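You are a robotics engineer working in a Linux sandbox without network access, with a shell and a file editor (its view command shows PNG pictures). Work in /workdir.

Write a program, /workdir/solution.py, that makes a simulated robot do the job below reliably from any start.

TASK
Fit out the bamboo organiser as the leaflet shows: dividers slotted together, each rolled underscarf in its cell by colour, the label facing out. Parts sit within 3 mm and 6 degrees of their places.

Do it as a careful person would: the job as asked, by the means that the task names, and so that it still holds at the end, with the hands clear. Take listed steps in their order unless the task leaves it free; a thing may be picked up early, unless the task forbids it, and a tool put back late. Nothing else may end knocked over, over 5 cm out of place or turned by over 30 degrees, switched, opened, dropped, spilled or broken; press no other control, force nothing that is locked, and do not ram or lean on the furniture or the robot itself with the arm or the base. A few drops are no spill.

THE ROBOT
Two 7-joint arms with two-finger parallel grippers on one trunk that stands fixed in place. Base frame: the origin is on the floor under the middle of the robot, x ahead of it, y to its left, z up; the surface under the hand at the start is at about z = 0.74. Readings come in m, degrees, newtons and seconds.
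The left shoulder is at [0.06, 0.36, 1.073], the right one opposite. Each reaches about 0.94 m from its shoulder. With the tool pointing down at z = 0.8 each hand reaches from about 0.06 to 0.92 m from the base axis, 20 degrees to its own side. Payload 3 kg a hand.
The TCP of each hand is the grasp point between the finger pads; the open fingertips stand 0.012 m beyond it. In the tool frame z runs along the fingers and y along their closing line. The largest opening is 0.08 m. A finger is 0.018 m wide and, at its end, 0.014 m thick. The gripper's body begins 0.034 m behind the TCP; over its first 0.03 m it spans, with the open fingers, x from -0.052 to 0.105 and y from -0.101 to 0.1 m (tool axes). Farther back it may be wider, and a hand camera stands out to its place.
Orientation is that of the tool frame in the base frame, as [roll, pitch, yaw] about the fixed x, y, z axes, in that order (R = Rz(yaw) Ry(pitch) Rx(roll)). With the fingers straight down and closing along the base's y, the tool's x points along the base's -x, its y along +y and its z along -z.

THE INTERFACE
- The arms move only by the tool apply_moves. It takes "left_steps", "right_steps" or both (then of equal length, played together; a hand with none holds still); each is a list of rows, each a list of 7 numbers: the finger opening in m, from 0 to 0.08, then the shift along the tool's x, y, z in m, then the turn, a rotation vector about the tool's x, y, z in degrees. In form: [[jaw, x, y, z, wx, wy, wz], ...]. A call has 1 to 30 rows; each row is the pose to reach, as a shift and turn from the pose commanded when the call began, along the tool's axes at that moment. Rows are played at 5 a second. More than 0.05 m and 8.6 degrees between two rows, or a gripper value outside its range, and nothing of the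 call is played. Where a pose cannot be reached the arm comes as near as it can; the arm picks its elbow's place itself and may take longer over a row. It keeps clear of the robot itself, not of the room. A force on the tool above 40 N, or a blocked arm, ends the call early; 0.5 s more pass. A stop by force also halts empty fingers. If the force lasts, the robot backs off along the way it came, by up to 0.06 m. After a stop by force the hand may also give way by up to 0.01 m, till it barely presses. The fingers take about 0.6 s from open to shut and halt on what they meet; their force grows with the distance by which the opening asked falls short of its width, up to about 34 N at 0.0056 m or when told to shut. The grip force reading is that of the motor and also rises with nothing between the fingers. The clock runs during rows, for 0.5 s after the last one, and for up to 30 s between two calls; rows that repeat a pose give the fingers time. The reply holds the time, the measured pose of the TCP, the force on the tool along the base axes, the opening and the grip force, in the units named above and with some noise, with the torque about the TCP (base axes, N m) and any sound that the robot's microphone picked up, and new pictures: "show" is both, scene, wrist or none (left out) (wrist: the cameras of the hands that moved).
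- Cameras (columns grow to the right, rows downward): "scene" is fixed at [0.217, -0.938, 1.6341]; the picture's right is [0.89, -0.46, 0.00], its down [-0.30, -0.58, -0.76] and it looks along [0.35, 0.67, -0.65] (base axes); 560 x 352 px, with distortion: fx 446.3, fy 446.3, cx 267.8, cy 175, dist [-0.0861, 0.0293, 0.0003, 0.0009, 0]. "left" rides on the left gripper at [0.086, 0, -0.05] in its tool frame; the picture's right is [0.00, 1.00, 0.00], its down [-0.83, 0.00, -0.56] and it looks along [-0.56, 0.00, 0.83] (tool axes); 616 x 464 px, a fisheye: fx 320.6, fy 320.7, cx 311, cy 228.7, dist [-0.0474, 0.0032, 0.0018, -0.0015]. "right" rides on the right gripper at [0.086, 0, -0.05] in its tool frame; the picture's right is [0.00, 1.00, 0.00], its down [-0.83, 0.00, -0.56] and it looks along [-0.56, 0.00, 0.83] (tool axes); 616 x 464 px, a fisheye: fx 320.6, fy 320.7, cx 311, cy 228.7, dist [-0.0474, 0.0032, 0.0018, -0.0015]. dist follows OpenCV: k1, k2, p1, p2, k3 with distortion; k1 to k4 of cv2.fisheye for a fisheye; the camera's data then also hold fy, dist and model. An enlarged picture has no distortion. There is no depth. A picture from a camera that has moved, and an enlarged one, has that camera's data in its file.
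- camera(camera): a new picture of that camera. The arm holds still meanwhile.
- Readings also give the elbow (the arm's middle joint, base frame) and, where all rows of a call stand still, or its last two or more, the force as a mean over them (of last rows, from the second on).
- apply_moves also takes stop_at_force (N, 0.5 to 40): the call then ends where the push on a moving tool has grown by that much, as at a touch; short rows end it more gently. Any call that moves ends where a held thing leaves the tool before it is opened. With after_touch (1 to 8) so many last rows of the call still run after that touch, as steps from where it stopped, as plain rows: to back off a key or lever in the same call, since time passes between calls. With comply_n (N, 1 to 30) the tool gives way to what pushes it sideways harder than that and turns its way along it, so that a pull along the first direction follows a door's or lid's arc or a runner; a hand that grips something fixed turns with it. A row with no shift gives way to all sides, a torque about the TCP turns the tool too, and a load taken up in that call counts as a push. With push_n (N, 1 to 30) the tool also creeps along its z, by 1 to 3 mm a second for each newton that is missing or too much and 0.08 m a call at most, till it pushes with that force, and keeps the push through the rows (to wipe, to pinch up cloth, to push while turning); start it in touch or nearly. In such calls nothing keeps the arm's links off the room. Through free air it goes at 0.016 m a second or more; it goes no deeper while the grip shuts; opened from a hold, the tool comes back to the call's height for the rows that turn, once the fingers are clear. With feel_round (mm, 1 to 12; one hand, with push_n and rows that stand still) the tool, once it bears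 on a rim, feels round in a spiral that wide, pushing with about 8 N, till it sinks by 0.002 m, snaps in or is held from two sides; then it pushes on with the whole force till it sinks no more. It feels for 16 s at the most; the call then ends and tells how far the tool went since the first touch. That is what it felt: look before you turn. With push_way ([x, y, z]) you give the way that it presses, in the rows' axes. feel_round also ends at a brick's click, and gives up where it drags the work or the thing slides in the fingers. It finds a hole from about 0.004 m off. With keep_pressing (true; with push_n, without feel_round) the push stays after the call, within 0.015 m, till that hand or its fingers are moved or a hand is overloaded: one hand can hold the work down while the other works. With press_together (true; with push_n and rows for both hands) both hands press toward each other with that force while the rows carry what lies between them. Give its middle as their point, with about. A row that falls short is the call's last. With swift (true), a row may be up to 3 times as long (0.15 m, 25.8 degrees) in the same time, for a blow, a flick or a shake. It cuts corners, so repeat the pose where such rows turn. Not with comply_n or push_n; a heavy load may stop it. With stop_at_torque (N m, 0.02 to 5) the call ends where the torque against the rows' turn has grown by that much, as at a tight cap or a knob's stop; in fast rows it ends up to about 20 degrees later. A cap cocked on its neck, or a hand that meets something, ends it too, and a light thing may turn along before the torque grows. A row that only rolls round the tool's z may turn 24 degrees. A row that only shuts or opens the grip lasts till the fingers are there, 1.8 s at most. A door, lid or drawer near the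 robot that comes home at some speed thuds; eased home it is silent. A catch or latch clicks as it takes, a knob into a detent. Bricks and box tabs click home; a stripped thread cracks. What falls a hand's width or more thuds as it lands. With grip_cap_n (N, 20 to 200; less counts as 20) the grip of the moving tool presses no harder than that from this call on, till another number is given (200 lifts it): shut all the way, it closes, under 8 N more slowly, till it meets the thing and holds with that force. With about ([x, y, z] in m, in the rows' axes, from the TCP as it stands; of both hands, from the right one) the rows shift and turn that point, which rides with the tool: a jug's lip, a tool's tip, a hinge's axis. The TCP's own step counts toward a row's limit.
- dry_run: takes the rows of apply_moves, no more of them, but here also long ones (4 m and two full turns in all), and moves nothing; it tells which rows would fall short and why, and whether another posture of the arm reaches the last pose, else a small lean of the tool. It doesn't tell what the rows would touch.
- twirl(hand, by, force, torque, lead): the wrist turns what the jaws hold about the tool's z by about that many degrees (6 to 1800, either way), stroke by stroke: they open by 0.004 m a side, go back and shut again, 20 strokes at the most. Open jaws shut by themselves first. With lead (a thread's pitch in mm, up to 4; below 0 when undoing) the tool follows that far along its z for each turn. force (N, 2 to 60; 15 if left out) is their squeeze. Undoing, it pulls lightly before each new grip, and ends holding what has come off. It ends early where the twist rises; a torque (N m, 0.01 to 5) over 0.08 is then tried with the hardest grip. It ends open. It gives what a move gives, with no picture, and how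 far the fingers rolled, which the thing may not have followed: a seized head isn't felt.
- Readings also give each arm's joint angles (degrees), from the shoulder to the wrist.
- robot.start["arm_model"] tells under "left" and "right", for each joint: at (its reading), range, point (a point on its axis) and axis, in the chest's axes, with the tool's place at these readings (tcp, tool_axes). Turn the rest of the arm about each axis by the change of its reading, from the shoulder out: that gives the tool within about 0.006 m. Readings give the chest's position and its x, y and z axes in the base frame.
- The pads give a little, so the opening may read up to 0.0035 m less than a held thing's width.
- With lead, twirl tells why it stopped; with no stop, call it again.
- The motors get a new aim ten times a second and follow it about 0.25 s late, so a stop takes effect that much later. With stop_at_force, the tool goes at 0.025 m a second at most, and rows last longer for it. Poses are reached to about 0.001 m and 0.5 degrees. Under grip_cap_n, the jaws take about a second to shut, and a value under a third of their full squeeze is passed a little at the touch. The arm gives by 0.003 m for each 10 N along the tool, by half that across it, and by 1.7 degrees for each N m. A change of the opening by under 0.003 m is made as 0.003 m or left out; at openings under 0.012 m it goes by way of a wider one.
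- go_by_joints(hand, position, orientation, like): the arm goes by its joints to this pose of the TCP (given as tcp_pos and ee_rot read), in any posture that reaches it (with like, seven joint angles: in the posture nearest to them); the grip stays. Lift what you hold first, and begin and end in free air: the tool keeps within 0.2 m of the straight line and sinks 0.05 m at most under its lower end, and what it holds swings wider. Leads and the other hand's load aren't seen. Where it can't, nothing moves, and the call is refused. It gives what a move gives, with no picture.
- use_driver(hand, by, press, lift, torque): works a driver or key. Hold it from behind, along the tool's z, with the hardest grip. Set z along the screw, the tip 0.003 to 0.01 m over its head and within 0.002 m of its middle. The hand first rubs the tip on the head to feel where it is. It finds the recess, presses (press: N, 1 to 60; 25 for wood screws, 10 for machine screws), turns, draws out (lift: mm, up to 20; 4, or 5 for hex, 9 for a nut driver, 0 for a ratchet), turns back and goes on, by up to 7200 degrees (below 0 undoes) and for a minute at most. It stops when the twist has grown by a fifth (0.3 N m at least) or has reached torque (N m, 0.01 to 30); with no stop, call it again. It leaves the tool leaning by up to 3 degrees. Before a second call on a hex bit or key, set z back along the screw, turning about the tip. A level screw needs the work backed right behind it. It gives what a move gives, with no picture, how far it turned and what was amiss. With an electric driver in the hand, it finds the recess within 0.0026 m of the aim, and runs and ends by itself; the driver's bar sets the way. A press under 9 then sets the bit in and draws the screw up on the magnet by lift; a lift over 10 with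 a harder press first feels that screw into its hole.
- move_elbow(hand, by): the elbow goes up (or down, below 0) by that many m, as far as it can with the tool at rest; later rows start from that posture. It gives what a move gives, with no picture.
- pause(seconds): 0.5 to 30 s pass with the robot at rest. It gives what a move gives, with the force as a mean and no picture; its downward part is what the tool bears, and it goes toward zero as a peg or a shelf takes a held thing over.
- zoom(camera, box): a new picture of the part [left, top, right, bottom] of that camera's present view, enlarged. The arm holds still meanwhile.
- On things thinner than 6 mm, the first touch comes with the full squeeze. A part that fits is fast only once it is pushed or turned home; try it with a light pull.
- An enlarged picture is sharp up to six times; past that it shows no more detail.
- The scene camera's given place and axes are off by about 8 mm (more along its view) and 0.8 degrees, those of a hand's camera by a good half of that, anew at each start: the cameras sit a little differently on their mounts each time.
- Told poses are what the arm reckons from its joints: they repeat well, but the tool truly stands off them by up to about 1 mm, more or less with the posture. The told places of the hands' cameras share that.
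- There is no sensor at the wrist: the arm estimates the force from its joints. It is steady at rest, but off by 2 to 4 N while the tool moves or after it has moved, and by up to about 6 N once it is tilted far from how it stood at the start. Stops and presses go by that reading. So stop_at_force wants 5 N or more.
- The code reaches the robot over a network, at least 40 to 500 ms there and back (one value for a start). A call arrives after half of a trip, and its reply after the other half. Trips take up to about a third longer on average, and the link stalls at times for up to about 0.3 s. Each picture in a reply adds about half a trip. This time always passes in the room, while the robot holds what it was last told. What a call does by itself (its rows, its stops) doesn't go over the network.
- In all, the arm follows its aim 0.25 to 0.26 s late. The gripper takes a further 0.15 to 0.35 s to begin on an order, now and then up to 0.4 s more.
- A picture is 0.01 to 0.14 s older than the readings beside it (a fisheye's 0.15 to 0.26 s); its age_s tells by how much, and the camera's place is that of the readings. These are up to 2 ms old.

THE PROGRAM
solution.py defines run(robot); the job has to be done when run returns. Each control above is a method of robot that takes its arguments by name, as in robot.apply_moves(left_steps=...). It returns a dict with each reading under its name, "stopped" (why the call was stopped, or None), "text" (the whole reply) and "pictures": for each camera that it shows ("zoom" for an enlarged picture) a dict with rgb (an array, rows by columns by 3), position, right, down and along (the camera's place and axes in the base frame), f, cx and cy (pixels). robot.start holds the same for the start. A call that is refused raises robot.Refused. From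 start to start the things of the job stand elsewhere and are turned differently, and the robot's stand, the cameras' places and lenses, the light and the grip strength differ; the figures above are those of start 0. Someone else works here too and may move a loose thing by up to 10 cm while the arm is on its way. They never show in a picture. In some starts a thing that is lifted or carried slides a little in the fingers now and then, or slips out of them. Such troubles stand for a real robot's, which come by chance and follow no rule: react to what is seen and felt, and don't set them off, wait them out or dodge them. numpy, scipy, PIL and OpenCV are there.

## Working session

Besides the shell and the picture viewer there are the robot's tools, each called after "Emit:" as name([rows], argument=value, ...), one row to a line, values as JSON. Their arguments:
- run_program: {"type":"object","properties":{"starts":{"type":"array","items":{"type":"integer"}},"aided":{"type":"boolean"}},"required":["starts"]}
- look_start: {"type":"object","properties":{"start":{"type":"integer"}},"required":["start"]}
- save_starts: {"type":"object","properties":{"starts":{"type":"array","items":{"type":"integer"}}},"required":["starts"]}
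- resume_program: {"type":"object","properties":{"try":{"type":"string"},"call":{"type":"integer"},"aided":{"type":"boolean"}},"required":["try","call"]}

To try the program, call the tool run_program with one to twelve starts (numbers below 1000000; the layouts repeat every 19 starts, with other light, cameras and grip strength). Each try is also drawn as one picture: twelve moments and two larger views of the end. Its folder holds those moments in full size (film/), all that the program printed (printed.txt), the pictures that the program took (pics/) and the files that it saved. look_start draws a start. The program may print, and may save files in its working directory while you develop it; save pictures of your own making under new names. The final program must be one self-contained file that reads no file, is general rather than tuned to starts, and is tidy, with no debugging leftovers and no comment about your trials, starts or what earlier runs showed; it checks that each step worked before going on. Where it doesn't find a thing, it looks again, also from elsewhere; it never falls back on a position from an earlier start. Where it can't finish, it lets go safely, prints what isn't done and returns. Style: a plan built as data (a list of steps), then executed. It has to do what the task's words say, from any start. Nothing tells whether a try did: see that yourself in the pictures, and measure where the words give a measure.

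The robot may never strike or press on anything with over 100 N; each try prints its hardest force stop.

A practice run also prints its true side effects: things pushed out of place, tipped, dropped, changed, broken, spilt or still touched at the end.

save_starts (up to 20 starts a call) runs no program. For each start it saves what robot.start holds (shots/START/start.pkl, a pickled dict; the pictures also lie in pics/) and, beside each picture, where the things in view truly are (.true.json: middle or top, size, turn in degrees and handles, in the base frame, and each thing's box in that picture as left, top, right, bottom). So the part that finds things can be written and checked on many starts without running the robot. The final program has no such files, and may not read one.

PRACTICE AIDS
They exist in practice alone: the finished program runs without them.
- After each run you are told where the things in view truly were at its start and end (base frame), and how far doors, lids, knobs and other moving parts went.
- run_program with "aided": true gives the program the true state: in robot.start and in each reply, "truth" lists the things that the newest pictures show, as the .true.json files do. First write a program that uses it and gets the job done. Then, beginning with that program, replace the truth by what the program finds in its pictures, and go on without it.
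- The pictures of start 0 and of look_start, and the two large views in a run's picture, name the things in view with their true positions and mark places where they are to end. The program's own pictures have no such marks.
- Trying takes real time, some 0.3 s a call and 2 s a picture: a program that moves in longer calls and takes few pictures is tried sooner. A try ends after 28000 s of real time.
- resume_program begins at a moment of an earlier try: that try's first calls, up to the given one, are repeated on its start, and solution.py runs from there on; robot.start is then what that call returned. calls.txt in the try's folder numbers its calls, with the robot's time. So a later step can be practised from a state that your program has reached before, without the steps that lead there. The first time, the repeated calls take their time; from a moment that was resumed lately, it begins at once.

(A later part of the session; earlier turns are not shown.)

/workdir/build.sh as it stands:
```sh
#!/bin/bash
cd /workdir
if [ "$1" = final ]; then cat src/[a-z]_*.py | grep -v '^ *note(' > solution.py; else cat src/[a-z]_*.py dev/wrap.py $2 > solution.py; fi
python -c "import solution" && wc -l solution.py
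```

```bash
cd /workdir; ./build.sh final; cmp solution.py /tmp/final_044.py; wc solution.py; sed -n 1,420p solution.py
```

```text
1705 solution.py
 1705 10467 87402 solution.py
"""Fit out the bamboo organiser: four dividers, nine rolled underscarves and the label.

Lengths are in mm and angles in degrees. Poses are 4x4 matrices in the base frame. A hand's
frame lies at its TCP with x away from its camera, y along the closing line and z to the wrist.
"""
from contextlib import contextmanager, suppress
from dataclasses import dataclass, field, replace
from itertools import product

import cv2
import numpy as np
from numpy.linalg import inv, norm
from scipy.fft import fft2, ifft2
from scipy.ndimage import gaussian_filter1d, maximum_filter
from scipy.optimize import linear_sum_assignment
from scipy.spatial.transform import Rotation


class Setback(Exception):
    """A step did not work out; the text says what was seen or felt."""


# ---------------------------------------------------------------- geometry

UP = np.array([0.0, 0.0, 1.0])


def frame(x=0.0, y=0.0, z=0.0, yaw=0.0, pitch=0.0, roll=0.0):
    """A pose, or a stack of them where arrays are given. Positive pitch lifts the x axis."""
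    x, y, z, yaw, pitch, roll = np.broadcast_arrays(x, y, z, yaw, pitch, roll)
    angles = np.stack([yaw, -pitch, roll], -1).reshape(-1, 3)
    pose = np.tile(np.eye(4), x.shape + (1, 1))
    pose[..., :3, :3] = Rotation.from_euler("ZYX", angles, degrees=True).as_matrix().reshape(x.shape + (3, 3))
    pose[..., :3, 3] = np.stack([x, y, z], -1)
    return pose


def frames(*choices):
    """The stack of poses for all combinations of the choices for x, y, z, yaw, pitch and roll."""
    return frame(*np.array(list(product(*map(np.atleast_1d, choices))), float).T)


def numbers(pose):
    """The inverse of frame."""
    angles = Rotation.from_matrix(pose[..., :3, :3]).as_euler("ZYX", degrees=True) * [1, -1, 1]
    return np.concatenate([pose[..., :3, 3], angles], -1)


def transform(pose, points):
    return np.asarray(points, float) @ np.swapaxes(pose[..., :3, :3], -1, -2) + (
        pose[:3, 3] if pose.ndim == 2 else pose[:, None, :3, 3])


def unit(vectors):
    return vectors / np.maximum(norm(vectors, axis=-1, keepdims=True), 1e-12)


def wrap(angle, period=360.0):
    return (angle + period / 2) % period - period / 2


def angle_between(a, b):
    return np.degrees(np.arccos(np.clip((unit(a) * unit(b)).sum(-1), -1, 1)))


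def face_normals(directions):
    i, j = np.triu_indices(directions.shape[-2], 1)
    return unit(np.cross(directions[..., i, :], directions[..., j, :]) + [0, 0, 1e-9])


@dataclass
class Solid:
    """Convex pieces, each spanned from its centre by half-lengths along shared directions."""
    centres: np.ndarray
    halves: np.ndarray
    directions: np.ndarray = field(default_factory=lambda: np.eye(3))

    @staticmethod
    def blocks(*spans):
        spans = np.array(spans, float).reshape(-1, 3, 2)
        return Solid(spans.mean(2), np.ptp(spans, axis=2) / 2)

    @staticmethod
    def cylinder(radius, height):
        turn = np.radians(np.arange(0, 180, 30))
        directions = np.vstack([np.c_[np.cos(turn), np.sin(turn), np.zeros(6)], [0, 0, 1]])
        return Solid(np.zeros((1, 3)), np.array([[radius * np.tan(np.pi / 12)] * 6 + [height / 2]]), directions)

    def at(self, pose):
        return Solid(transform(pose, self.centres), self.halves, self.directions @ pose[:3, :3].T)

    def gaps(self, poses, others, enough=40.0):
        """For this solid carried to each pose, its least gap to the others (by separating axes)."""
        result = np.full(len(poses), enough)
        centres = transform(poses, self.centres)
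        directions = self.directions @ np.swapaxes(poses[:, :3, :3], 1, 2)
        radii = norm(self.halves, axis=1) * (1 if len(self.directions) == 3 else 1.6)
        for other in others:
            spread = other.halves @ abs(other.directions)
            outside = np.maximum(abs(centres[:, :, None] - other.centres) - spread, 0)
            near = (norm(outside, axis=-1) - radii[:, None]).min((1, 2)) < result
            if not near.any():
                continue
            theirs = np.broadcast_to(other.directions, (near.sum(),) + other.directions.shape)
            axes = np.swapaxes(face_normals(np.concatenate([directions[near], theirs], 1)), 1, 2)
            apart = abs((centres[near] @ axes)[:, :, None] - (other.centres @ axes)[:, None])
            apart -= (self.halves @ abs(directions[near] @ axes))[:, :, None]
            apart -= (other.halves @ abs(theirs @ axes))[:, None]
            result[near] = np.minimum(result[near], apart.max(-1).min((1, 2)))
        return result

    def entry(self, eye, rays, grown=0.0):
        """At which multiple of each ray from the eye this solid begins; infinite where the ray misses it."""
        axes = face_normals(self.directions).T
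        half = self.halves @ abs(self.directions @ axes) + grown
        start, way = (eye - self.centres) @ axes, (rays @ axes)[:, None] + 1e-9
        ends = (-half - start) / way, (half - start) / way
        enter = np.minimum(*ends).max(-1).clip(0)
        return np.where(enter < np.maximum(*ends).min(-1), enter, np.inf).min(1)

    def hides(self, points, eye, grown=0.0):
        return self.entry(eye, points - eye, grown) < 1


# ---------------------------------------------------------------- the arms

TOOL_TO_HAND = np.diag([-1.0, 1.0, -1.0])
CAMERA_IN_HAND = np.array([-86.0, 0.0, 50.0])
WIDEST = 80.0


def hand_solid(jaw, whole=True):
    """The room that a hand takes up, or only those pieces of it that its own camera sees."""
    fingers = [(-wide, wide, side * jaw / 2, side * (jaw / 2 + thick), low, high) for side in (-1, 1)
               for wide, thick, low, high in ((9, 14, -12, 6), (10, 20, 6, 15), (11, 27, 15, 34))]
    rest = [(-9, 9, -jaw / 2, jaw / 2, -12, 34), (25, 52, -20, 20, 36, 75), (-105, -25, -18, 18, 36, 92),
            (-30, 30, -90, 90, 110, 160), (-56, 56, -56, 56, 110, 300)]
    return Solid.blocks(*fingers, (-27, 27, -102, 102, 34, 110), *(rest if whole else []))


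class Link:
    """The robot's controls, keeping the newest readings."""

    def __init__(self, robot):
        self.robot, self.readings = robot, robot.start

    def call(self, control, **arguments):
        try:
            reply = getattr(self.robot, control)(**arguments)
        except self.robot.Refused as refusal:
            raise Setback(f"{control} was refused: {refusal}") from refusal
        if "left_tcp_pos" in reply:
            self.readings = reply
        return reply


class Arm:
    def __init__(self, link, side):
        self.link, self.side = link, side
        self.jaw = WIDEST
        self.held = None
        self.mount, self.tint = np.zeros(6), np.zeros(3)
        self.elbow_limit = 400.0
        start = link.robot.start
        model, axes = start["arm_model"][side], np.array(start["chest axes"])
        chest = np.array(start["chest position"])
        self.joints_then, self.limits = np.array(model["at"]), np.array(model["range"])
        self.pivots = (np.array(model["point"]) @ axes + chest) * 1000
        self.axes = unit(np.array(model["axis"]) @ axes)
        self.tcp_then = (np.array(model["tcp"]) @ axes + chest) * 1000
        self.hand_then = (np.array(model["tool_axes"]) @ axes).T @ TOOL_TO_HAND
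        self.sense = np.sign(self.axes[0, 2])
        self.rest = frame(440, self.pivots[0, 1], 1180)

    def reading(self, name):
        return np.array(self.link.readings[f"{self.side}_{name}"])

    @property
    def pose(self):
        pose = frame(*self.reading("tcp_pos") * 1000)
        pose[:3, :3] = Rotation.from_euler("xyz", self.reading("ee_rot"), degrees=True).as_matrix() @ TOOL_TO_HAND
        return pose

    @property
    def width(self):
        return float(self.reading("width")) * 1000

    def bearing(self, points):
        return np.degrees(np.arctan2(points[..., 1] - self.pivots[0, 1], points[..., 0] - self.pivots[0, 0]))

    def numbers(self, poses):
        """As numbers(), with the yaw that lies within the travel of the last joint."""
        values = numbers(poses)
        middle = self.bearing(values) - self.sense * self.limits[6].mean()
        values[..., 3] = middle + wrap(values[..., 3] - middle)
        return values

    def forward(self, joints):
        turn, shift = np.tile(np.eye(3), (len(joints), 1, 1)), np.zeros((len(joints), 3))
        pivots, axes = [], []
        for pivot, axis, angle in zip(self.pivots, self.axes, np.radians(joints - self.joints_then).T):
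            pivots.append(turn @ pivot + shift)
            axes.append(turn @ axis)
            turn = turn @ Rotation.from_rotvec(angle[:, None] * axis).as_matrix()
            shift = pivots[-1] - turn @ pivot
        return turn @ self.tcp_then + shift, turn @ self.hand_then, np.stack(pivots, 1), np.stack(axes, 1)

    def solve(self, poses, joints, free, rounds):
        """Joints for the poses by least motion of the free ones, and the room that they have left."""
        joints = joints.copy()
        for _ in range(rounds):
            tcp, hand, pivots, axes = self.forward(joints)
            twist = Rotation.from_matrix(poses[:, :3, :3] @ np.swapaxes(hand, 1, 2)).as_rotvec()
            error = np.c_[poses[:, :3, 3] - tcp, 300 * twist]
            slopes = np.concatenate([np.cross(axes, tcp[:, None] - pivots), 300 * axes], 2)[:, free]
            damped = np.swapaxes(slopes, 1, 2) @ slopes + 30 * np.eye(6)
            step = (slopes @ np.linalg.solve(damped, error[..., None]))[..., 0]
            joints[:, free] += np.degrees(step / np.maximum(1, abs(step).max(1, keepdims=True) / 0.35))
        room = np.minimum(joints - self.limits[:, 0], self.limits[:, 1] - joints)
        room[:, 3] = np.minimum(room[:, 3] + 5, joints[:, 3] - 30)
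        fine = (norm(error, axis=1) < 3) & (pivots[:, 3, 1] < self.elbow_limit)
        return joints, np.where(fine, room.min(1), -1.0)

    def posture(self, poses):
        """The joints that reach each pose with the elbow up, and their room in degrees."""
        values = self.numbers(poses)
        joints = np.tile([0.0, 25, 0, 115, 0, 40, 0], (len(poses), 1))
        joints[:, 0] = self.sense * self.bearing(values)
        joints[:, 6] = joints[:, 0] - self.sense * values[:, 3]
        return self.solve(poses, joints, [0, 1, 3, 4, 5, 6], 14)

    def rows_in_hand(self, path):
        """How many poses of the path the arm follows before its drifting elbow has to be set up again."""
        joints = self.reading("joint angles")[None]
        for count, pose in enumerate(path):
            joints, room = self.solve(pose[None], joints, list(range(7)), 4)
            if room[0] < 3 or abs(joints[0, 2]) > 35:
                return count
        return len(path)

    def set_elbow_up(self, pose):
        angles = Rotation.from_matrix(pose[:3, :3] @ TOOL_TO_HAND).as_euler("xyz", degrees=True)
        self.link.call("go_by_joints", hand=self.side, position=(pose[:3, 3] / 1000).tolist(),
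                       orientation=angles.tolist(), like=self.posture(pose[None])[0][0].tolist())

    def path(self, stops, stride, turn):
        """Poses from the present one through the stops, at most a stride and a turn apart."""
        values = self.numbers(np.array([self.pose, *stops]))
        legs = []
        for a, b in zip(values, values[1:]):
            count = max(norm((b - a)[:3]) / stride, abs(b - a)[3:].sum() / turn, 1)
            legs.append(np.linspace(a, b, int(np.ceil(count)) + 1)[1:])
        return frame(*np.vstack(legs).T)

    def play(self, path, guard=None, **options):
        """One call of rows. True if the guard force ended it."""
        steps = inv(self.pose) @ path
        turns = Rotation.from_matrix(steps[:, :3, :3]).as_rotvec(degrees=True) @ TOOL_TO_HAND
        rows = np.c_[np.full(len(path), self.jaw / 1000), steps[:, :3, 3] @ TOOL_TO_HAND / 1000, turns]
        options[f"{self.side}_steps"] = rows.tolist()
        stopped = self.link.call("apply_moves", **options, **({"stop_at_force": guard} if guard else {}))["stopped"]
        if stopped and "left the tool" in stopped:
            self.lose_hold()
        self.check_hold()
        if stopped and not (guard and "force" in stopped):
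            raise Setback(stopped)
        if not stopped and norm(self.pose[:3, 3] - path[-1, :3, 3]) > (30 if "push_n" in options else 8):
            raise Setback(f"the {self.side} hand fell short of its aim")
        return bool(stopped)

    def check_hold(self):
        if self.held and self.width < self.held.width / 2:
            self.lose_hold()

    def lose_hold(self):
        lost, self.held = self.held, None
        lost.part.pose, lost.part.sure = self.pose @ lost.pose, False
        raise Setback(f"the {lost.part.name} is no longer between the fingers")

    def move(self, *stops, stride=20.0, turn=5.0, guard=None):
        """Go straight through the stops. True if the guard force ended the move."""
        path = self.path(stops, stride, turn)
        return any(self.play(path[first:first + 30], guard) for first in range(0, len(path), 30))

    def sweep(self, *stops):
        """A long move through free air, which keeps the elbow from swinging out."""
        path = self.path(stops, *((25.0, 6.0) if self.held else (42.0, 7.8)))
        while len(path):
            count = self.rows_in_hand(path[:30])
            if not count or count < len(path[:30]) and abs(self.reading("joint angles")[2]) > 6:
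                self.set_elbow_up(self.pose if count else path[0])
                count = self.rows_in_hand(path[:30])
            if not count:
                raise Setback(f"the {self.side} arm has no room to go on")
            self.play(path[:count])
            path = path[count:]

    def wipe(self, shift, force):
        """Go along the table with a steady push down on it, as far as the elbow allows."""
        path = self.path([self.pose, shift @ self.pose], 7, 5)
        path = np.concatenate([path[[0] * 5], path[1:self.rows_in_hand(path)]])[:30]
        self.play(path, guard=2.5 * force, push_n=force, push_way=(-self.pose[2, :3] @ TOOL_TO_HAND).tolist())

    def stay(self, jaw=None, **options):
        self.jaw = self.jaw if jaw is None else jaw
        options[f"{self.side}_steps"] = [[self.jaw / 1000, 0, 0, 0, 0, 0, 0]]
        reply = self.link.call("apply_moves", **options)
        self.check_hold()
        return reply

    def look(self):
        return View(self.stay(show="wrist")["pictures"][self.side], self)


# ---------------------------------------------------------------- seeing

class Outline:
    """Sample points on a shape's edges, each with its direction and the normals of the two faces there.

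    A crease shows when either face is turned to the eye, any other edge only as a contour.
    """

    def __init__(self, edges, spacing=4.0):
        self.edges, rows = edges, []
        for a, b, first, second, crease in edges:
            a, b = np.array(a, float), np.array(b, float)
            count = max(1, round(norm(b - a) / spacing)) if norm(b - a) > 4.5 or spacing > 3 else 3
            for share in (np.arange(count) + 0.5) / count:
                rows.append([a + share * (b - a), unit(b - a), first, second, [crease] * 3])
        rows = np.array(rows, float)
        self.points, self.ways, self.normals, self.crease = rows[:, 0], rows[:, 1], rows[:, 2:4], rows[:, 4, 0] > 0

    def shown(self, eye):
        first, second = ((normals * (eye - self.points)).sum(-1) > 0 for normals in np.swapaxes(self.normals, 0, 1))
        return np.where(self.crease, first | second, first != second)


def block_edges(spans, crease=False):
    edges, axes = [], np.eye(3)
    for k, i, j in product(range(3), (0, 1), (0, 1)):
        u, v = (k + 1) % 3, (k + 2) % 3
        corner = axes[u] * spans[2 * u + i] + axes[v] * spans[2 * v + j]
        edges.append((corner + axes[k] * spans[2 * k], corner + axes[k] * spans[2 * k + 1],
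                      axes[u] * (2 * i - 1), axes[v] * (2 * j - 1), crease))
    return edges


def drawn_edges(corners, normal):
    return [(a, b, normal, normal, True) for a, b in zip(corners, corners[1:])]


def moved_edges(edges, pose):
    return [(*transform(pose, [a, b]), pose[:3, :3] @ first, pose[:3, :3] @ second, crease)
            for a, b, first, second, crease in edges]


def rectangle_edges(half_x, half_y, z):
    return drawn_edges([(i * half_x, j * half_y, z) for i, j in ((1, 1), (-1, 1), (-1, -1), (1, -1), (1, 1))], UP)


def ring(radius, z, sides=40):
    turn = np.linspace(0, 2 * np.pi, sides + 1)
    return np.c_[radius * np.cos(turn), radius * np.sin(turn), np.full(sides + 1, z)]


def cylinder_edges(radius, height, bevel, sides, crease):
    """The sides and both shoulders of a cylinder with bevelled ends; the upper one may be a crease."""
    corners, shoulder = ring(1, 0, sides), UP * (height / 2 - bevel)
    facets, edges = unit(corners[1:] + corners[:-1]), []
    for a, b, out, following in zip(corners * radius, corners[1:] * radius, facets, np.roll(facets, -1, 0)):
        edges += [(a + shoulder, b + shoulder, out, unit(out + UP), crease),
                  (a - shoulder, b - shoulder, out, unit(out - UP), False),
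                  (b - shoulder, b + shoulder, out, following, False)]
    return edges


class View:
    """A hand camera's picture with the pose that it was taken from."""

    def __init__(self, picture, arm):
        self.arm, self.hand = arm, arm.pose
        u, _, v = np.linalg.svd(np.array([picture["right"], picture["down"], picture["along"]]).T)
        self.told = frame(*transform(self.hand, CAMERA_IN_HAND))
        self.told[:3, :3] = u @ v
        self.focal = np.array([picture["f"], picture.get("fy", picture["f"])])
        self.centre = np.array([picture["cx"], picture["cy"]])
        self.lens = np.r_[np.asarray(picture["dist"])[::-1], 1.0]
        self.log = np.log(cv2.GaussianBlur(picture["rgb"].astype(np.float32), (0, 0), 0.7) + 8)
        self.gripper = hand_solid(arm.width, whole=False).at(self.hand)
        self.masked = None

    @property
    def camera(self):
        return self.told @ frame(*self.arm.mount)

    def pixels(self, points):
        """Where points given in the camera's frame appear."""
        across = np.maximum(norm(points[..., :2], axis=-1), 1e-9)
        angle = np.minimum(np.arctan2(across, points[..., 2]), 1.3)
        radius = angle * np.polyval(self.lens, angle ** 2)
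        return points[..., :2] * (radius / across)[..., None] * self.focal + self.centre

    def project(self, points):
        return self.pixels(transform(inv(self.camera), points))

    def rays(self, pixels):
        flat = (pixels - self.centre) / self.focal
        angle = radius = norm(flat, axis=-1, keepdims=True).clip(1e-9, 1.15)
        for _ in range(6):
            angle = radius / np.polyval(self.lens, angle ** 2)
        return np.concatenate([unit(flat) * np.sin(angle), np.cos(angle)], -1) @ self.camera[:3, :3].T

    def grid(self):
        """The middles of the picture's blocks of four by four pixels."""
        return np.mgrid[1.5:self.log.shape[1]:4, 1.5:self.log.shape[0]:4].T

    def clear(self, pixels):
        """Which pixels lie within the lens's circle and beside the hand itself."""
        if self.masked is None or not np.array_equal(self.masked[0], self.arm.mount):
            grid, eye = self.grid(), self.camera[:3, 3]
```

```bash
cd /workdir; sed -n 420,860p solution.py
```

```text
            grid, eye = self.grid(), self.camera[:3, 3]
            free = ~self.gripper.hides(eye + 200 * self.rays(grid.reshape(-1, 2)), eye, 1.0).reshape(grid.shape[:2])
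            free &= norm(grid - self.centre, axis=-1) < 300
            free = cv2.erode(free.astype(np.uint8), np.ones((3, 3)), borderValue=0)
            self.masked = self.arm.mount.copy(), free > 0
        free = self.masked[1]
        return free[(pixels[..., 1] // 4).astype(int).clip(0, free.shape[0] - 1),
                    (pixels[..., 0] // 4).astype(int).clip(0, free.shape[1] - 1)]

    def sees(self, points, solids=()):
        seen = self.clear(self.project(points))
        near = ~seen & (norm(points - self.hand[:3, 3], axis=1) < 45)
        if near.any():
            seen[near] = ~self.gripper.hides(points[near], self.camera[:3, 3], -0.6)
        for solid in solids:
            if seen.any():
                seen[seen] = ~solid.hides(points[seen], self.camera[:3, 3], 0.7)
        return seen

    def sample(self, pixels):
        """The picture's logarithm at these pixels."""
        flat = pixels.reshape(-1, 2).astype(np.float32)
        rows = np.pad(flat, ((0, -len(flat) % 1024 + 1024), (0, 0))).reshape(-1, 1024, 2)
        values = cv2.remap(self.log, rows, None, cv2.INTER_LINEAR, borderMode=cv2.BORDER_REPLICATE)
        return values.reshape(-1, 3)[:len(flat)].reshape(pixels.shape[:-1] + (3,))

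    def profiles(self, pixels, normals, reach):
        """The strength of edges that lie across each normal, at every half pixel out to the reach."""
        offsets = np.arange(-2 * reach, 2 * reach + 1)[:, None, None] / 2
        along = np.arange(-2.0, 3.0)[:, None] * (normals[:, ::-1] * [-1, 1])[:, None, None]
        strips = np.exp(self.sample(pixels[:, None, None] + offsets * normals[:, None, None] + along)).mean(2)
        slopes = gaussian_filter1d(strips, 1.0, axis=1, order=1)
        return 2 * norm(slopes / gaussian_filter1d(strips, 10.0, axis=1), axis=2)


def views_by(arm, views):
    return [view for view in views if view.arm is arm]


def saturate(strength):
    return strength / (strength + 0.07)


def edge_field(picture):
    """Each pixel's edge as a complex number: its strength, at twice its angle from the rows toward the columns."""
    slope = cv2.Sobel(picture, cv2.CV_32F, 1, 0) + 1j * cv2.Sobel(picture, cv2.CV_32F, 0, 1)
    doubled = -(slope ** 2).sum(-1) / 16
    return np.exp(1j * np.angle(doubled)) * saturate(np.sqrt(abs(doubled))) ** 2


def smoothed(picture, width):
    return gaussian_filter1d(gaussian_filter1d(picture, width, axis=0), width, axis=1)


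@dataclass
class Fit:
    shift: np.ndarray
    support: float
    count: int
    error: np.ndarray


def fit(views, outline, relative, spread, solids=(), search=True):
    """Find the shift for which the outline lies on the edges in the pictures.

    relative(shift, view) is the outline's pose in the view's camera frame, and spread is how far
    each number of the shift may be expected to be off. Support is the share of the edges found.
    """
    spread = np.asarray(spread, float)
    free = np.flatnonzero(spread)
    shift = np.zeros(len(spread))

    def measure(reach=None):
        parts = []
        for view in views:
            pose = relative(shift, view)
            chosen = outline.shown(inv(pose)[:3, 3])
            chosen[chosen] = view.sees(transform(view.camera @ pose, outline.points[chosen]), solids)
            points = outline.points[chosen]
            pixels = view.pixels(transform(pose, points))
            ways = unit(view.pixels(transform(pose, points + 0.2 * outline.ways[chosen])) - pixels)
            normals = ways[:, ::-1] * [-1, 1]
            slopes = [((view.pixels(transform(relative(shift + 0.01 * nudge, view), points)) - pixels) * normals).sum(1)
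                      for nudge in np.diag(spread)[free]]
            parts.append((view, pixels, normals, 100 * np.transpose(slopes)))
        slopes = np.vstack([part[3] for part in parts])
        if len(slopes) < 6:
            return slopes, None
        reach = reach or int(np.clip(2.5 * np.percentile(norm(slopes, axis=1), 97), 4, 45))
        return slopes, np.vstack([view.profiles(pixels, normals, reach) for view, pixels, normals, _ in parts])

    for width in (1.0, 0.25) if search else ():
        slopes, profiles = measure(None if width == 1 else 8)
        if profiles is not None:
            shift[free] += best_shift(saturate(profiles), slopes * width) * width * spread[free]
    for _ in range(3):
        slopes, profiles = measure(4)
        if profiles is None:
            return Fit(shift, 0.0, 0, spread)
        offsets, strengths = nearest_peaks(profiles)
        step, prior = np.zeros(len(free)), shift[free] / spread[free]
        for scale in (1.0, 0.6, 0.4, 0.4):
            weights = saturate(strengths) ** 2 / (1 + ((offsets - slopes @ step) / scale) ** 2) ** 2
            information = slopes.T @ (weights[:, None] * slopes) + np.eye(len(free))
            step = np.linalg.solve(information, slopes.T @ (weights * offsets) - prior)
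        shift[free] += step * spread[free]
    found = (abs(offsets - slopes @ step) < 0.9) * np.clip(strengths / 0.06 - 0.3, 0, 1)
    error = spread.copy()
    error[free] *= np.sqrt(np.diag(inv(information)))
    return Fit(shift, float(found.mean()), len(found), error)


def best_shift(profiles, slopes):
    """Search ever more narrowly for the shift that puts the most edge strength under the samples."""
    random = np.random.default_rng(0)
    keep = random.permutation(len(slopes))[:400]
    profiles, slopes = profiles[keep], slopes[keep]
    middle, size = profiles.shape[1] // 2, slopes.shape[1]
    weights = norm(slopes, axis=1) / norm(slopes, axis=1).sum()
    typical = weights @ norm(slopes, axis=1)
    trials = np.vstack([np.zeros(size), 1.2 * random.standard_normal((2500, size))])
    for width in (0.3, 0.15, 0.08, 0.04, 0.02):
        smooth = gaussian_filter1d(profiles, max(0.5, width * typical), axis=1)
        smooth -= gaussian_filter1d(profiles, 6 + 2 * width * typical, axis=1)
        smooth[:, [0, -1]] = 0
        columns = np.rint(middle + 2 * trials @ slopes.T).astype(int).clip(0, 2 * middle)
        scores = smooth[np.arange(len(slopes)), columns] @ weights * (1 - 0.01 * (trials ** 2).sum(1))
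        best = trials[np.argsort(-scores)[:40]]
        trials = np.vstack([best, np.repeat(best, 30, 0) + 0.7 * width * random.standard_normal((1200, size))])
    return best[0]


def nearest_peaks(profiles):
    """For each profile, the offset in pixels and the strength of the edge that lies nearest its middle."""
    offsets = (np.arange(profiles.shape[1]) - profiles.shape[1] // 2)[1:-1] / 2
    left, here, right = profiles[:, :-2], profiles[:, 1:-1], profiles[:, 2:]
    peaks = here * ((here > left) & (here >= right))
    rows, best = np.arange(len(here)), np.argmax(saturate(peaks) * np.exp(-offsets ** 2 / 5), 1)
    fine = (left - right)[rows, best] / np.minimum((left + right - 2 * here)[rows, best], -1e-9)
    return offsets[best] + fine.clip(-1, 1) / 4, peaks[rows, best]


def locate(views, outline, pose, spread, solids=(), search=True, about=None):
    """Fit an outline's pose near a guess. The spread is for x, y, z, yaw, pitch and roll of the frame
    given as about; by default that has the base's axes and lies at the guess."""
    about = frame(*pose[:3, 3]) if about is None else about
    rest = inv(about) @ pose
    result = fit(views, outline, lambda shift, view: inv(view.camera) @ about @ frame(*shift) @ rest,
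                 spread, solids, search)
    return about @ frame(*result.shift) @ rest, result


def colour_at(view, points, solids=()):
    """The typical colour at these points as logarithms, or None where most of them are hidden."""
    seen = view.sees(points, solids)
    return np.median(view.sample(view.project(points[seen])), 0) - view.arm.tint if seen.mean() > 0.5 else None


def colour_distance(a, b):
    """How unlike two colours are; brightness counts for less than hue."""
    brighter = (a - b).mean(-1, keepdims=True)
    return norm(a - b - 0.86 * brighter, axis=-1)


class Level:
    """The pictures laid onto a level plane, where the edges that lie at its height agree."""

    STEP = 2.0

    def __init__(self, views, height, area):
        self.height, self.corner = height, np.array([area[0], area[2]], float)
        grid = np.moveaxis(np.mgrid[area[0]:area[1]:self.STEP, area[2]:area[3]:self.STEP], 0, -1)
        self.points = np.dstack([grid, np.full(grid.shape[:2], height)])
        edges, weight = 0, 0.5
        for view in views:
            pixels = view.project(self.points)
            steep = unit(view.camera[:3, 3] - self.points)[..., 2]
            seen = view.clear(pixels) * np.clip(4 * steep - 1.4, 0, 1)
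            edges, weight = edges + seen * edge_field(view.sample(pixels)), weight + seen
        self.edges = smoothed(edges / weight, 0.7)

    def find(self, outline, yaws, count=1, apart=30.0):
        """The best places for an outline's level edges at this height, as (score, x, y, yaw)."""
        top = abs(outline.points[:, 2] - outline.points[:, 2].max()) < 3
        top &= abs(outline.ways[:, 2]) < 0.1
        border = int(norm(outline.points[top, :2], axis=1).max() / self.STEP)
        shape = [cv2.getOptimalDFTSize(n + border) for n in self.edges.shape]
        spectrum = fft2(self.edges.astype(np.complex64), shape)
        scores = []
        for yaw in yaws:
            turn = frame(yaw=yaw)
            cells = np.rint(transform(turn, outline.points[top])[:, :2] / self.STEP).astype(int)
            ways = transform(turn, outline.ways[top])
            stencil = np.zeros(shape, np.complex64)
            np.add.at(stencil, tuple((cells % shape).T), (ways[:, 1] + 1j * ways[:, 0]) ** 2 / top.sum())
            scores.append(ifft2(spectrum * np.conj(fft2(stencil))).real[:self.edges.shape[0], :self.edges.shape[1]])
        best, turn = np.max(scores, 0), np.argmax(scores, 0)
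        peaks = np.argwhere((best == maximum_filter(best, int(2 * apart / self.STEP) + 1)) & (best > 0.02))
        places = [(float(best[i, j]), *self.points[i, j, :2], yaws[turn[i, j]]) for i, j in peaks]
        return sorted(places, reverse=True)[:count]


# ---------------------------------------------------------------- the things

TABLE = 740.0
RIM = 50.0
HOLDER = 36.0
SHADE = np.array([-0.72, -0.77, -0.8])


@dataclass(eq=False)
class Grip:
    """The hand's pose in a part's frame, the width between the pads, how awkward it is, how much deeper
    the fingertips feel for what the part lies on, and how far the shutting fingers turn a leaning plate."""
    pose: np.ndarray
    width: float
    cost: float = 0.0
    deeper: float = 0.0
    askew: float = 0.0

    @property
    def rank(self):
        """Whether the hand comes from the part's top (1), its side (0) or its bottom (-1)."""
        return int(self.pose[2, 2] / 0.8)


@dataclass(eq=False)
class Kind:
    """A shape. That of a part also has a coarse sketch, marks that show its colour, the turns that leave it
    unchanged, its grips, its play once it is in its place, and how its marks darken when it stands upright."""
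    solid: Solid
    outline: Outline
    sketch: Outline = None
    marks: np.ndarray = None
    turns: np.ndarray = None
    grips: list = None
    play: tuple = None
    shade: np.ndarray = 0.0

    def underside(self, pose):
        solid = self.solid.at(pose)
        return (solid.centres[:, 2] - solid.halves @ abs(solid.directions[:, 2])).min()


@dataclass(eq=False)
class Thing:
    """A thing, what it stands in, whether it is known to be at its pose, and the grips that have missed it."""
    name: str
    kind: Kind
    colour: tuple = None
    home: "Thing" = None
    pose: np.ndarray = None
    sure: bool = False
    misses: list = field(default_factory=list)

    @property
    def solid(self):
        return self.kind.solid.at(self.pose)


@dataclass
class Hold:
    """A part with its pose in the hand's frame. Where that is in doubt, the part is better taken anew."""
    part: Thing
    pose: np.ndarray
    width: float
    doubtful: bool = False

    @property
    def grip(self):
        return Grip(inv(self.pose), self.width)


def plate_sketch(half_length, half_height, slots=()):
    corners = [(i * half_length, 0, j * half_height) for i, j in ((1, 1), (-1, 1), (-1, -1), (1, -1), (1, 1))]
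    lines = [*zip(corners, corners[1:]), *(((x, 0, 0), (x, 0, z)) for x, z in slots)]
    return Outline([(a, b, (0, 1, 0), (0, -1, 0), True) for a, b in lines], 9.0)


def divider_kind(length, strips, slots):
    """A divider has a dark strip along its top. It is taken by its faces, by a corner where it leans on
    something, and by its edges where it lies flat."""
    half = length / 2
    edges = [edge for edge in block_edges((-half, half, -2, 2, -15, 18)) if edge[0][0] == edge[1][0] and edge[0][2] < 0]
    edges += [edge for edge in block_edges((5 - half, half - 5, -2, 2, -20, 18))
              if edge[0][0] != edge[1][0] and edge[0][2] < 0]
    for start, end in strips:
        edges += block_edges((start, end, -2.07, 2.07, 18, 20))
    marks = np.array([(x * half, 0, z) for z in (19, 9, -12) for x in (-0.9, -0.6, -0.15, 0.15, 0.6, 0.9)])
    grips = [Grip(frame(78 - half + aside, 0, 15, 0, pitch), 4, abs(pitch) / 5 + aside / 10)
             for aside in (0, 55) for pitch in (0, -10, -20, 10)]
    grips += [Grip(frame(78 - half + aside, 0, 22), 4, 8 + aside / 10) for aside in (0, 55)]
    places = [*product((7 - half, 78 - half, half - 7), (-25, 0)), (7 - half, 25)]
    grips += [Grip(frame(roll=flip) @ frame(x, 0, 13, 0, pitch, askew) @ frame(z=5), 4, 12 + abs(askew) / 4, 0, askew)
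              for flip, (x, pitch), askew in product((0, 180), places, (-22, 0, 22))]
    grips += [Grip(frame(x, 12.5 * side, roll=-90 * side), 40, 5, 7) for x in (-60, -15, 15, 60) for side in (-1, 1)]
    return Kind(Solid.blocks((-half, half, -2, 2, -20, 20)), Outline(edges, 3.0), plate_sketch(half, 20, slots), marks,
                frames(0, 0, 0, (0, 180), 0, 0), grips, (0.4, 0.7, 4, 0.4, 3, 0), (marks[:, 2:] < 18) * SHADE)


LONG = divider_kind(187, [(-93.2, -36.3), (-27.7, 27.7), (36.3, 93.2)], [(-32, 20), (32, 20)])
SHORT = divider_kind(160, [(-79.7, 79.7)], [(-27.5, -20), (27.5, -20)])
LABEL_SPANS = (-30, 30, -0.75, 0.75, -23, 23)
LABEL = Kind(Solid.blocks(LABEL_SPANS), Outline(block_edges(LABEL_SPANS, True), 2.0), plate_sketch(30, 23),
             np.array(list(product((-24, -8, 8, 24), [0], (-17, 17)))), frames(0, 0, 0, 0, 0, 0),
             [Grip(frame(yaw=yaw) @ frame(29.5, 0, 24), 1.5) for yaw in (0, 180)], (1.5, 1, 4, 1, 5, 3), SHADE)
ROLL = Kind(Solid.cylinder(22.5, 68), Outline(cylinder_edges(23.1, 68, 5.1, 40, True)),
            Outline(cylinder_edges(23.5, 68, 3, 12, False), 14.0), np.array(list(product((-9, 9), (-9, 9), (-22, 22)))),
            frames(0, 0, 0, range(0, 360, 10), 0, (0, 180)),
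            [*(Grip(frame(0, 0, 27, 0, pitch), 45, abs(pitch) / 10) for pitch in (0, -15, -30, 10, 20, 30)),
             *(Grip(frame(0, 0, 27, 0, pitch), 45, 5) for pitch in (-90, -75, -62, -45, 45, 62, 75, 90)),
             Grip(frame(pitch=90), 45), Grip(frame(roll=90), 68, 3)], (3, 3, 0, 0, 0, 0))
BOX = Kind(Solid.blocks((-102, 102, -88.5, 88.5, 0, 8), (-35, 35, -94, -88, 9, HOLDER),
                        (-102, 102, -88.5, -80.5, 0, RIM), (-102, 102, 80.5, 88.5, 0, RIM),
                        (-102, -94, -88.5, 88.5, 0, RIM), (94, 102, -88.5, 88.5, 0, RIM)),
           Outline(rectangle_edges(102, 88.5, RIM) + rectangle_edges(94, 80.5, RIM)))

RACK_SLOTS = {"first long divider": (LONG, frame(0, 76, 25)), "second long divider": (LONG, frame(0, 38, 25)),
              "first short divider": (SHORT, frame(0, 0, 25)), "second short divider": (SHORT, frame(0, -38, 25)),
              "label": (LABEL, frame(0, -76, 28))}
RACK = Kind(Solid.blocks((-25, 25, -92, 92, 0, 5), (-25, 25, -92, -78, 0, 17), (-25, 25, 79, 92, 0, 17),
                         *((-25, 25, y + 3, y + 35, 0, 17) for y in (-76, -38, 0, 38))),
            Outline(rectangle_edges(25, 92, 17)))

SHEET_LEAN = frame(pitch=-26.8)
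SHEET = Kind(Solid(transform(SHEET_LEAN, [[0, 0, 150]]) + [90, 0, 0], np.array([[100.0, 216, 155]]),
                   np.array([[1, 0, 0], [0, 1, 0], SHEET_LEAN[:3, 2]])),
             Outline(moved_edges(drawn_edges([(0, 210, 297), (0, 210, 0), (0, -210, 0), (0, -210, 297)], [-1, 0, 0]),
                                 SHEET_LEAN), 6.0))

COLOURS = {"white": (0.49, 0.61, 0.56), "tan": (0.40, 0.39, 0.18), "brown": (-0.21, -0.33, -0.48),
           "pink": (0.42, 0.30, 0.31), "red": (0.18, -0.38, -0.36), "purple": (-0.13, -0.22, 0.13),
           "green": (-0.32, 0.04, -0.24), "blue": (-0.36, -0.07, 0.23), "black": (-0.47, -0.34, -0.34)}
STRIP, BAMBOO, GREY, CARD = (-0.75, -0.8, -0.92), (0.2, 0.1, -0.26), (0.38, 0.46, 0.42), (0.6, 0.66, 0.58)
PLATE_COLOURS = {LONG: [STRIP] * 6 + [BAMBOO] * 12, SHORT: [STRIP] * 6 + [GREY] * 12, LABEL: CARD}
ROLL_RIM = Outline(drawn_edges(ring(22, 0), UP))
ROLL_END = np.array([(x, y, 33.0) for x, y in product(range(-15, 16, 3), repeat=2) if x * x + y * y < 260])

CELLS = {55: ("green", "blue", "black"), 0: ("pink", "red", "purple"), -55: ("white", "tan", "brown")}
LEAFLET = {"second long divider": frame(0, 27.5, 28), "first long divider": frame(0, -27.5, 28),
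           "second short divider": frame(32, 0, 28, 90), "first short divider": frame(-32, 0, 28, 90),
           **{f"{colour} roll": frame(x, y, 42) for y, row in CELLS.items() for x, colour in zip((-64, 0, 64), row)},
           "label": frame(0, -90.3, 35)}


def line(length):
    return Outline(drawn_edges([(0, -length / 2, 0), (0, length / 2, 0)], UP))


# ---------------------------------------------------------------- looking for a strayed part

def one_per_cell(places, costs):
    """The index of the cheapest place in each cell of a unit grid, the cheapest first."""
    order = np.argsort(costs)
    return order[np.sort(np.unique(np.rint(places[order]), axis=0, return_index=True)[1])]


class Sighting:
    """A view with its edges, and with how far each line of sight goes before it meets something known."""

    def __init__(self, view, solids):
        self.view, self.eye = view, view.camera[:3, 3]
        grid = view.grid()
        depth = np.min([solid.entry(self.eye, view.rays(grid.reshape(-1, 2)), 1.5) for solid in solids], 0)
        self.depth = depth.reshape(grid.shape[:2]) * np.where(view.clear(grid), 1, -1)
        self.edges = smoothed(edge_field(view.log), 2.0)

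    def read(self, points):
        """The pixels of the points, whether they are in sight, and the edges there."""
        pixels = self.view.project(points)
        columns, rows = np.moveaxis(np.rint(pixels).astype(int).clip(0, np.array(self.edges.shape[::-1]) - 1), -1, 0)
        return pixels, norm(points - self.eye, axis=-1) < self.depth[rows // 4, columns // 4], self.edges[rows, columns]


class Search:
    """Tries very many poses of a part against a few views. It cannot be where the firm solids are, but
    it may have pushed the loose ones a little aside."""

    TRIALS = 30000

    def __init__(self, part, views, firm, loose):
        self.part, self.kind, self.views, self.firm, self.loose = part, part.kind, views, firm, loose
        self.sightings = [Sighting(view, firm + loose) for view in views]
        self.random = np.random.default_rng(0)

    def unlikeness(self, marks, upright=0.0):
        """How far the colours seen at each set of marks are from the part's."""
        total, count, colours = 0.18, 0.7, self.part.colour + self.kind.shade * np.square(upright)
        for sighting in self.sightings:
            pixels, seen, _ = sighting.read(marks)
            distances = colour_distance(sighting.view.sample(pixels) - sighting.view.arm.tint, colours)
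            total, count = total + seen * np.minimum(distances, 0.5), count + seen
        return (total / count).mean(1)

    def score(self, poses):
        """How well each pose lays the part's sketch on edges and its marks on their colours."""
        sketch, total, count = self.kind.sketch, 0, 0
        points, ways = transform(poses, sketch.points), sketch.ways @ np.swapaxes(poses[:, :3, :3], 1, 2)
        for sighting in self.sightings:
            shown = sketch.shown(transform(inv(poses), sighting.eye[None]))
            pixels, seen, edges = sighting.read(points[shown])
            way = unit(sighting.view.project(points[shown] + ways[shown]) - pixels) @ [1, -1j]
            owners = np.nonzero(shown)[0]
            total = total + np.bincount(owners, seen * (edges * way ** 2).real, len(poses))
            count = count + np.bincount(owners, 0.5 + 0.5 * seen, len(poses))
        unlike = self.unlikeness(transform(poses, self.kind.marks), 1 - abs(poses[:, 2:3, 1:2]))
        return total / count * np.exp(-unlike / 0.2)

    def fitting(self, poses, slack):
        """Which poses rest on something and take up no other thing's room."""
        firm, loose = (self.kind.solid.gaps(poses, solids) for solids in (self.firm, self.loose))
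        fits = (firm > -slack) & (np.minimum(firm, loose) < 3 + slack)
        for solid in self.loose:
            distinct = norm(poses[:, :3, 3] - solid.centres, axis=1) > 12
            fits &= distinct | (self.kind.solid.gaps(poses, [solid]) > -slack)
        return fits

    def roll_trials(self, points):
        """Poses, mostly standing or lying, round the points that look most like the roll."""
        points, count = points[np.argsort(self.unlikeness(points[:, None]))[:self.TRIALS]], self.TRIALS
        square = self.random.random(count) < 0.6
        pitch = np.where(square, self.random.choice([0, 90], count), self.random.uniform(0, 90, count))
        return frame(*points.T, self.random.uniform(0, 360, count), pitch)

    def plate_trials(self, points):
        """Poses with a long edge through points at which the edges of all views agree on one direction."""
        readings = (sighting.read(points) for sighting in self.sightings)
        strengths = sum(seen * np.sqrt(abs(edges)) for _, seen, edges in readings)
        points, planes = points[np.argsort(-strengths)[:2 * self.TRIALS]], 0
        for sighting in self.sightings:
            pixels, seen, edges = sighting.read(points)
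            onward = sighting.view.rays(pixels + np.c_[np.cos(np.angle(edges) / 2), np.sin(np.angle(edges) / 2)])
            normals = unit(np.cross(points - sighting.eye, onward))
            planes = planes + np.sqrt(seen * abs(edges))[:, None, None] * normals[:, :, None] * normals[:, None]
        values, vectors = np.linalg.eigh(planes)
        chosen = np.repeat(one_per_cell(points / 14, 60 * values[:, 0] - values.sum(1))[:self.TRIALS // 50], 50)
        x, y, z = vectors[chosen, :, 0].T
        along, turn, side = self.random.uniform(-1, 1, (3, len(chosen)))
        edge = frame(*points[chosen].T, np.degrees(np.arctan2(y, x)), np.degrees(np.arcsin(z)), 115 * turn)
        length, _, height = self.kind.solid.halves[0]
        return edge @ frame(along * length, 0, -height, roll=180 * (side > 0.2))
```

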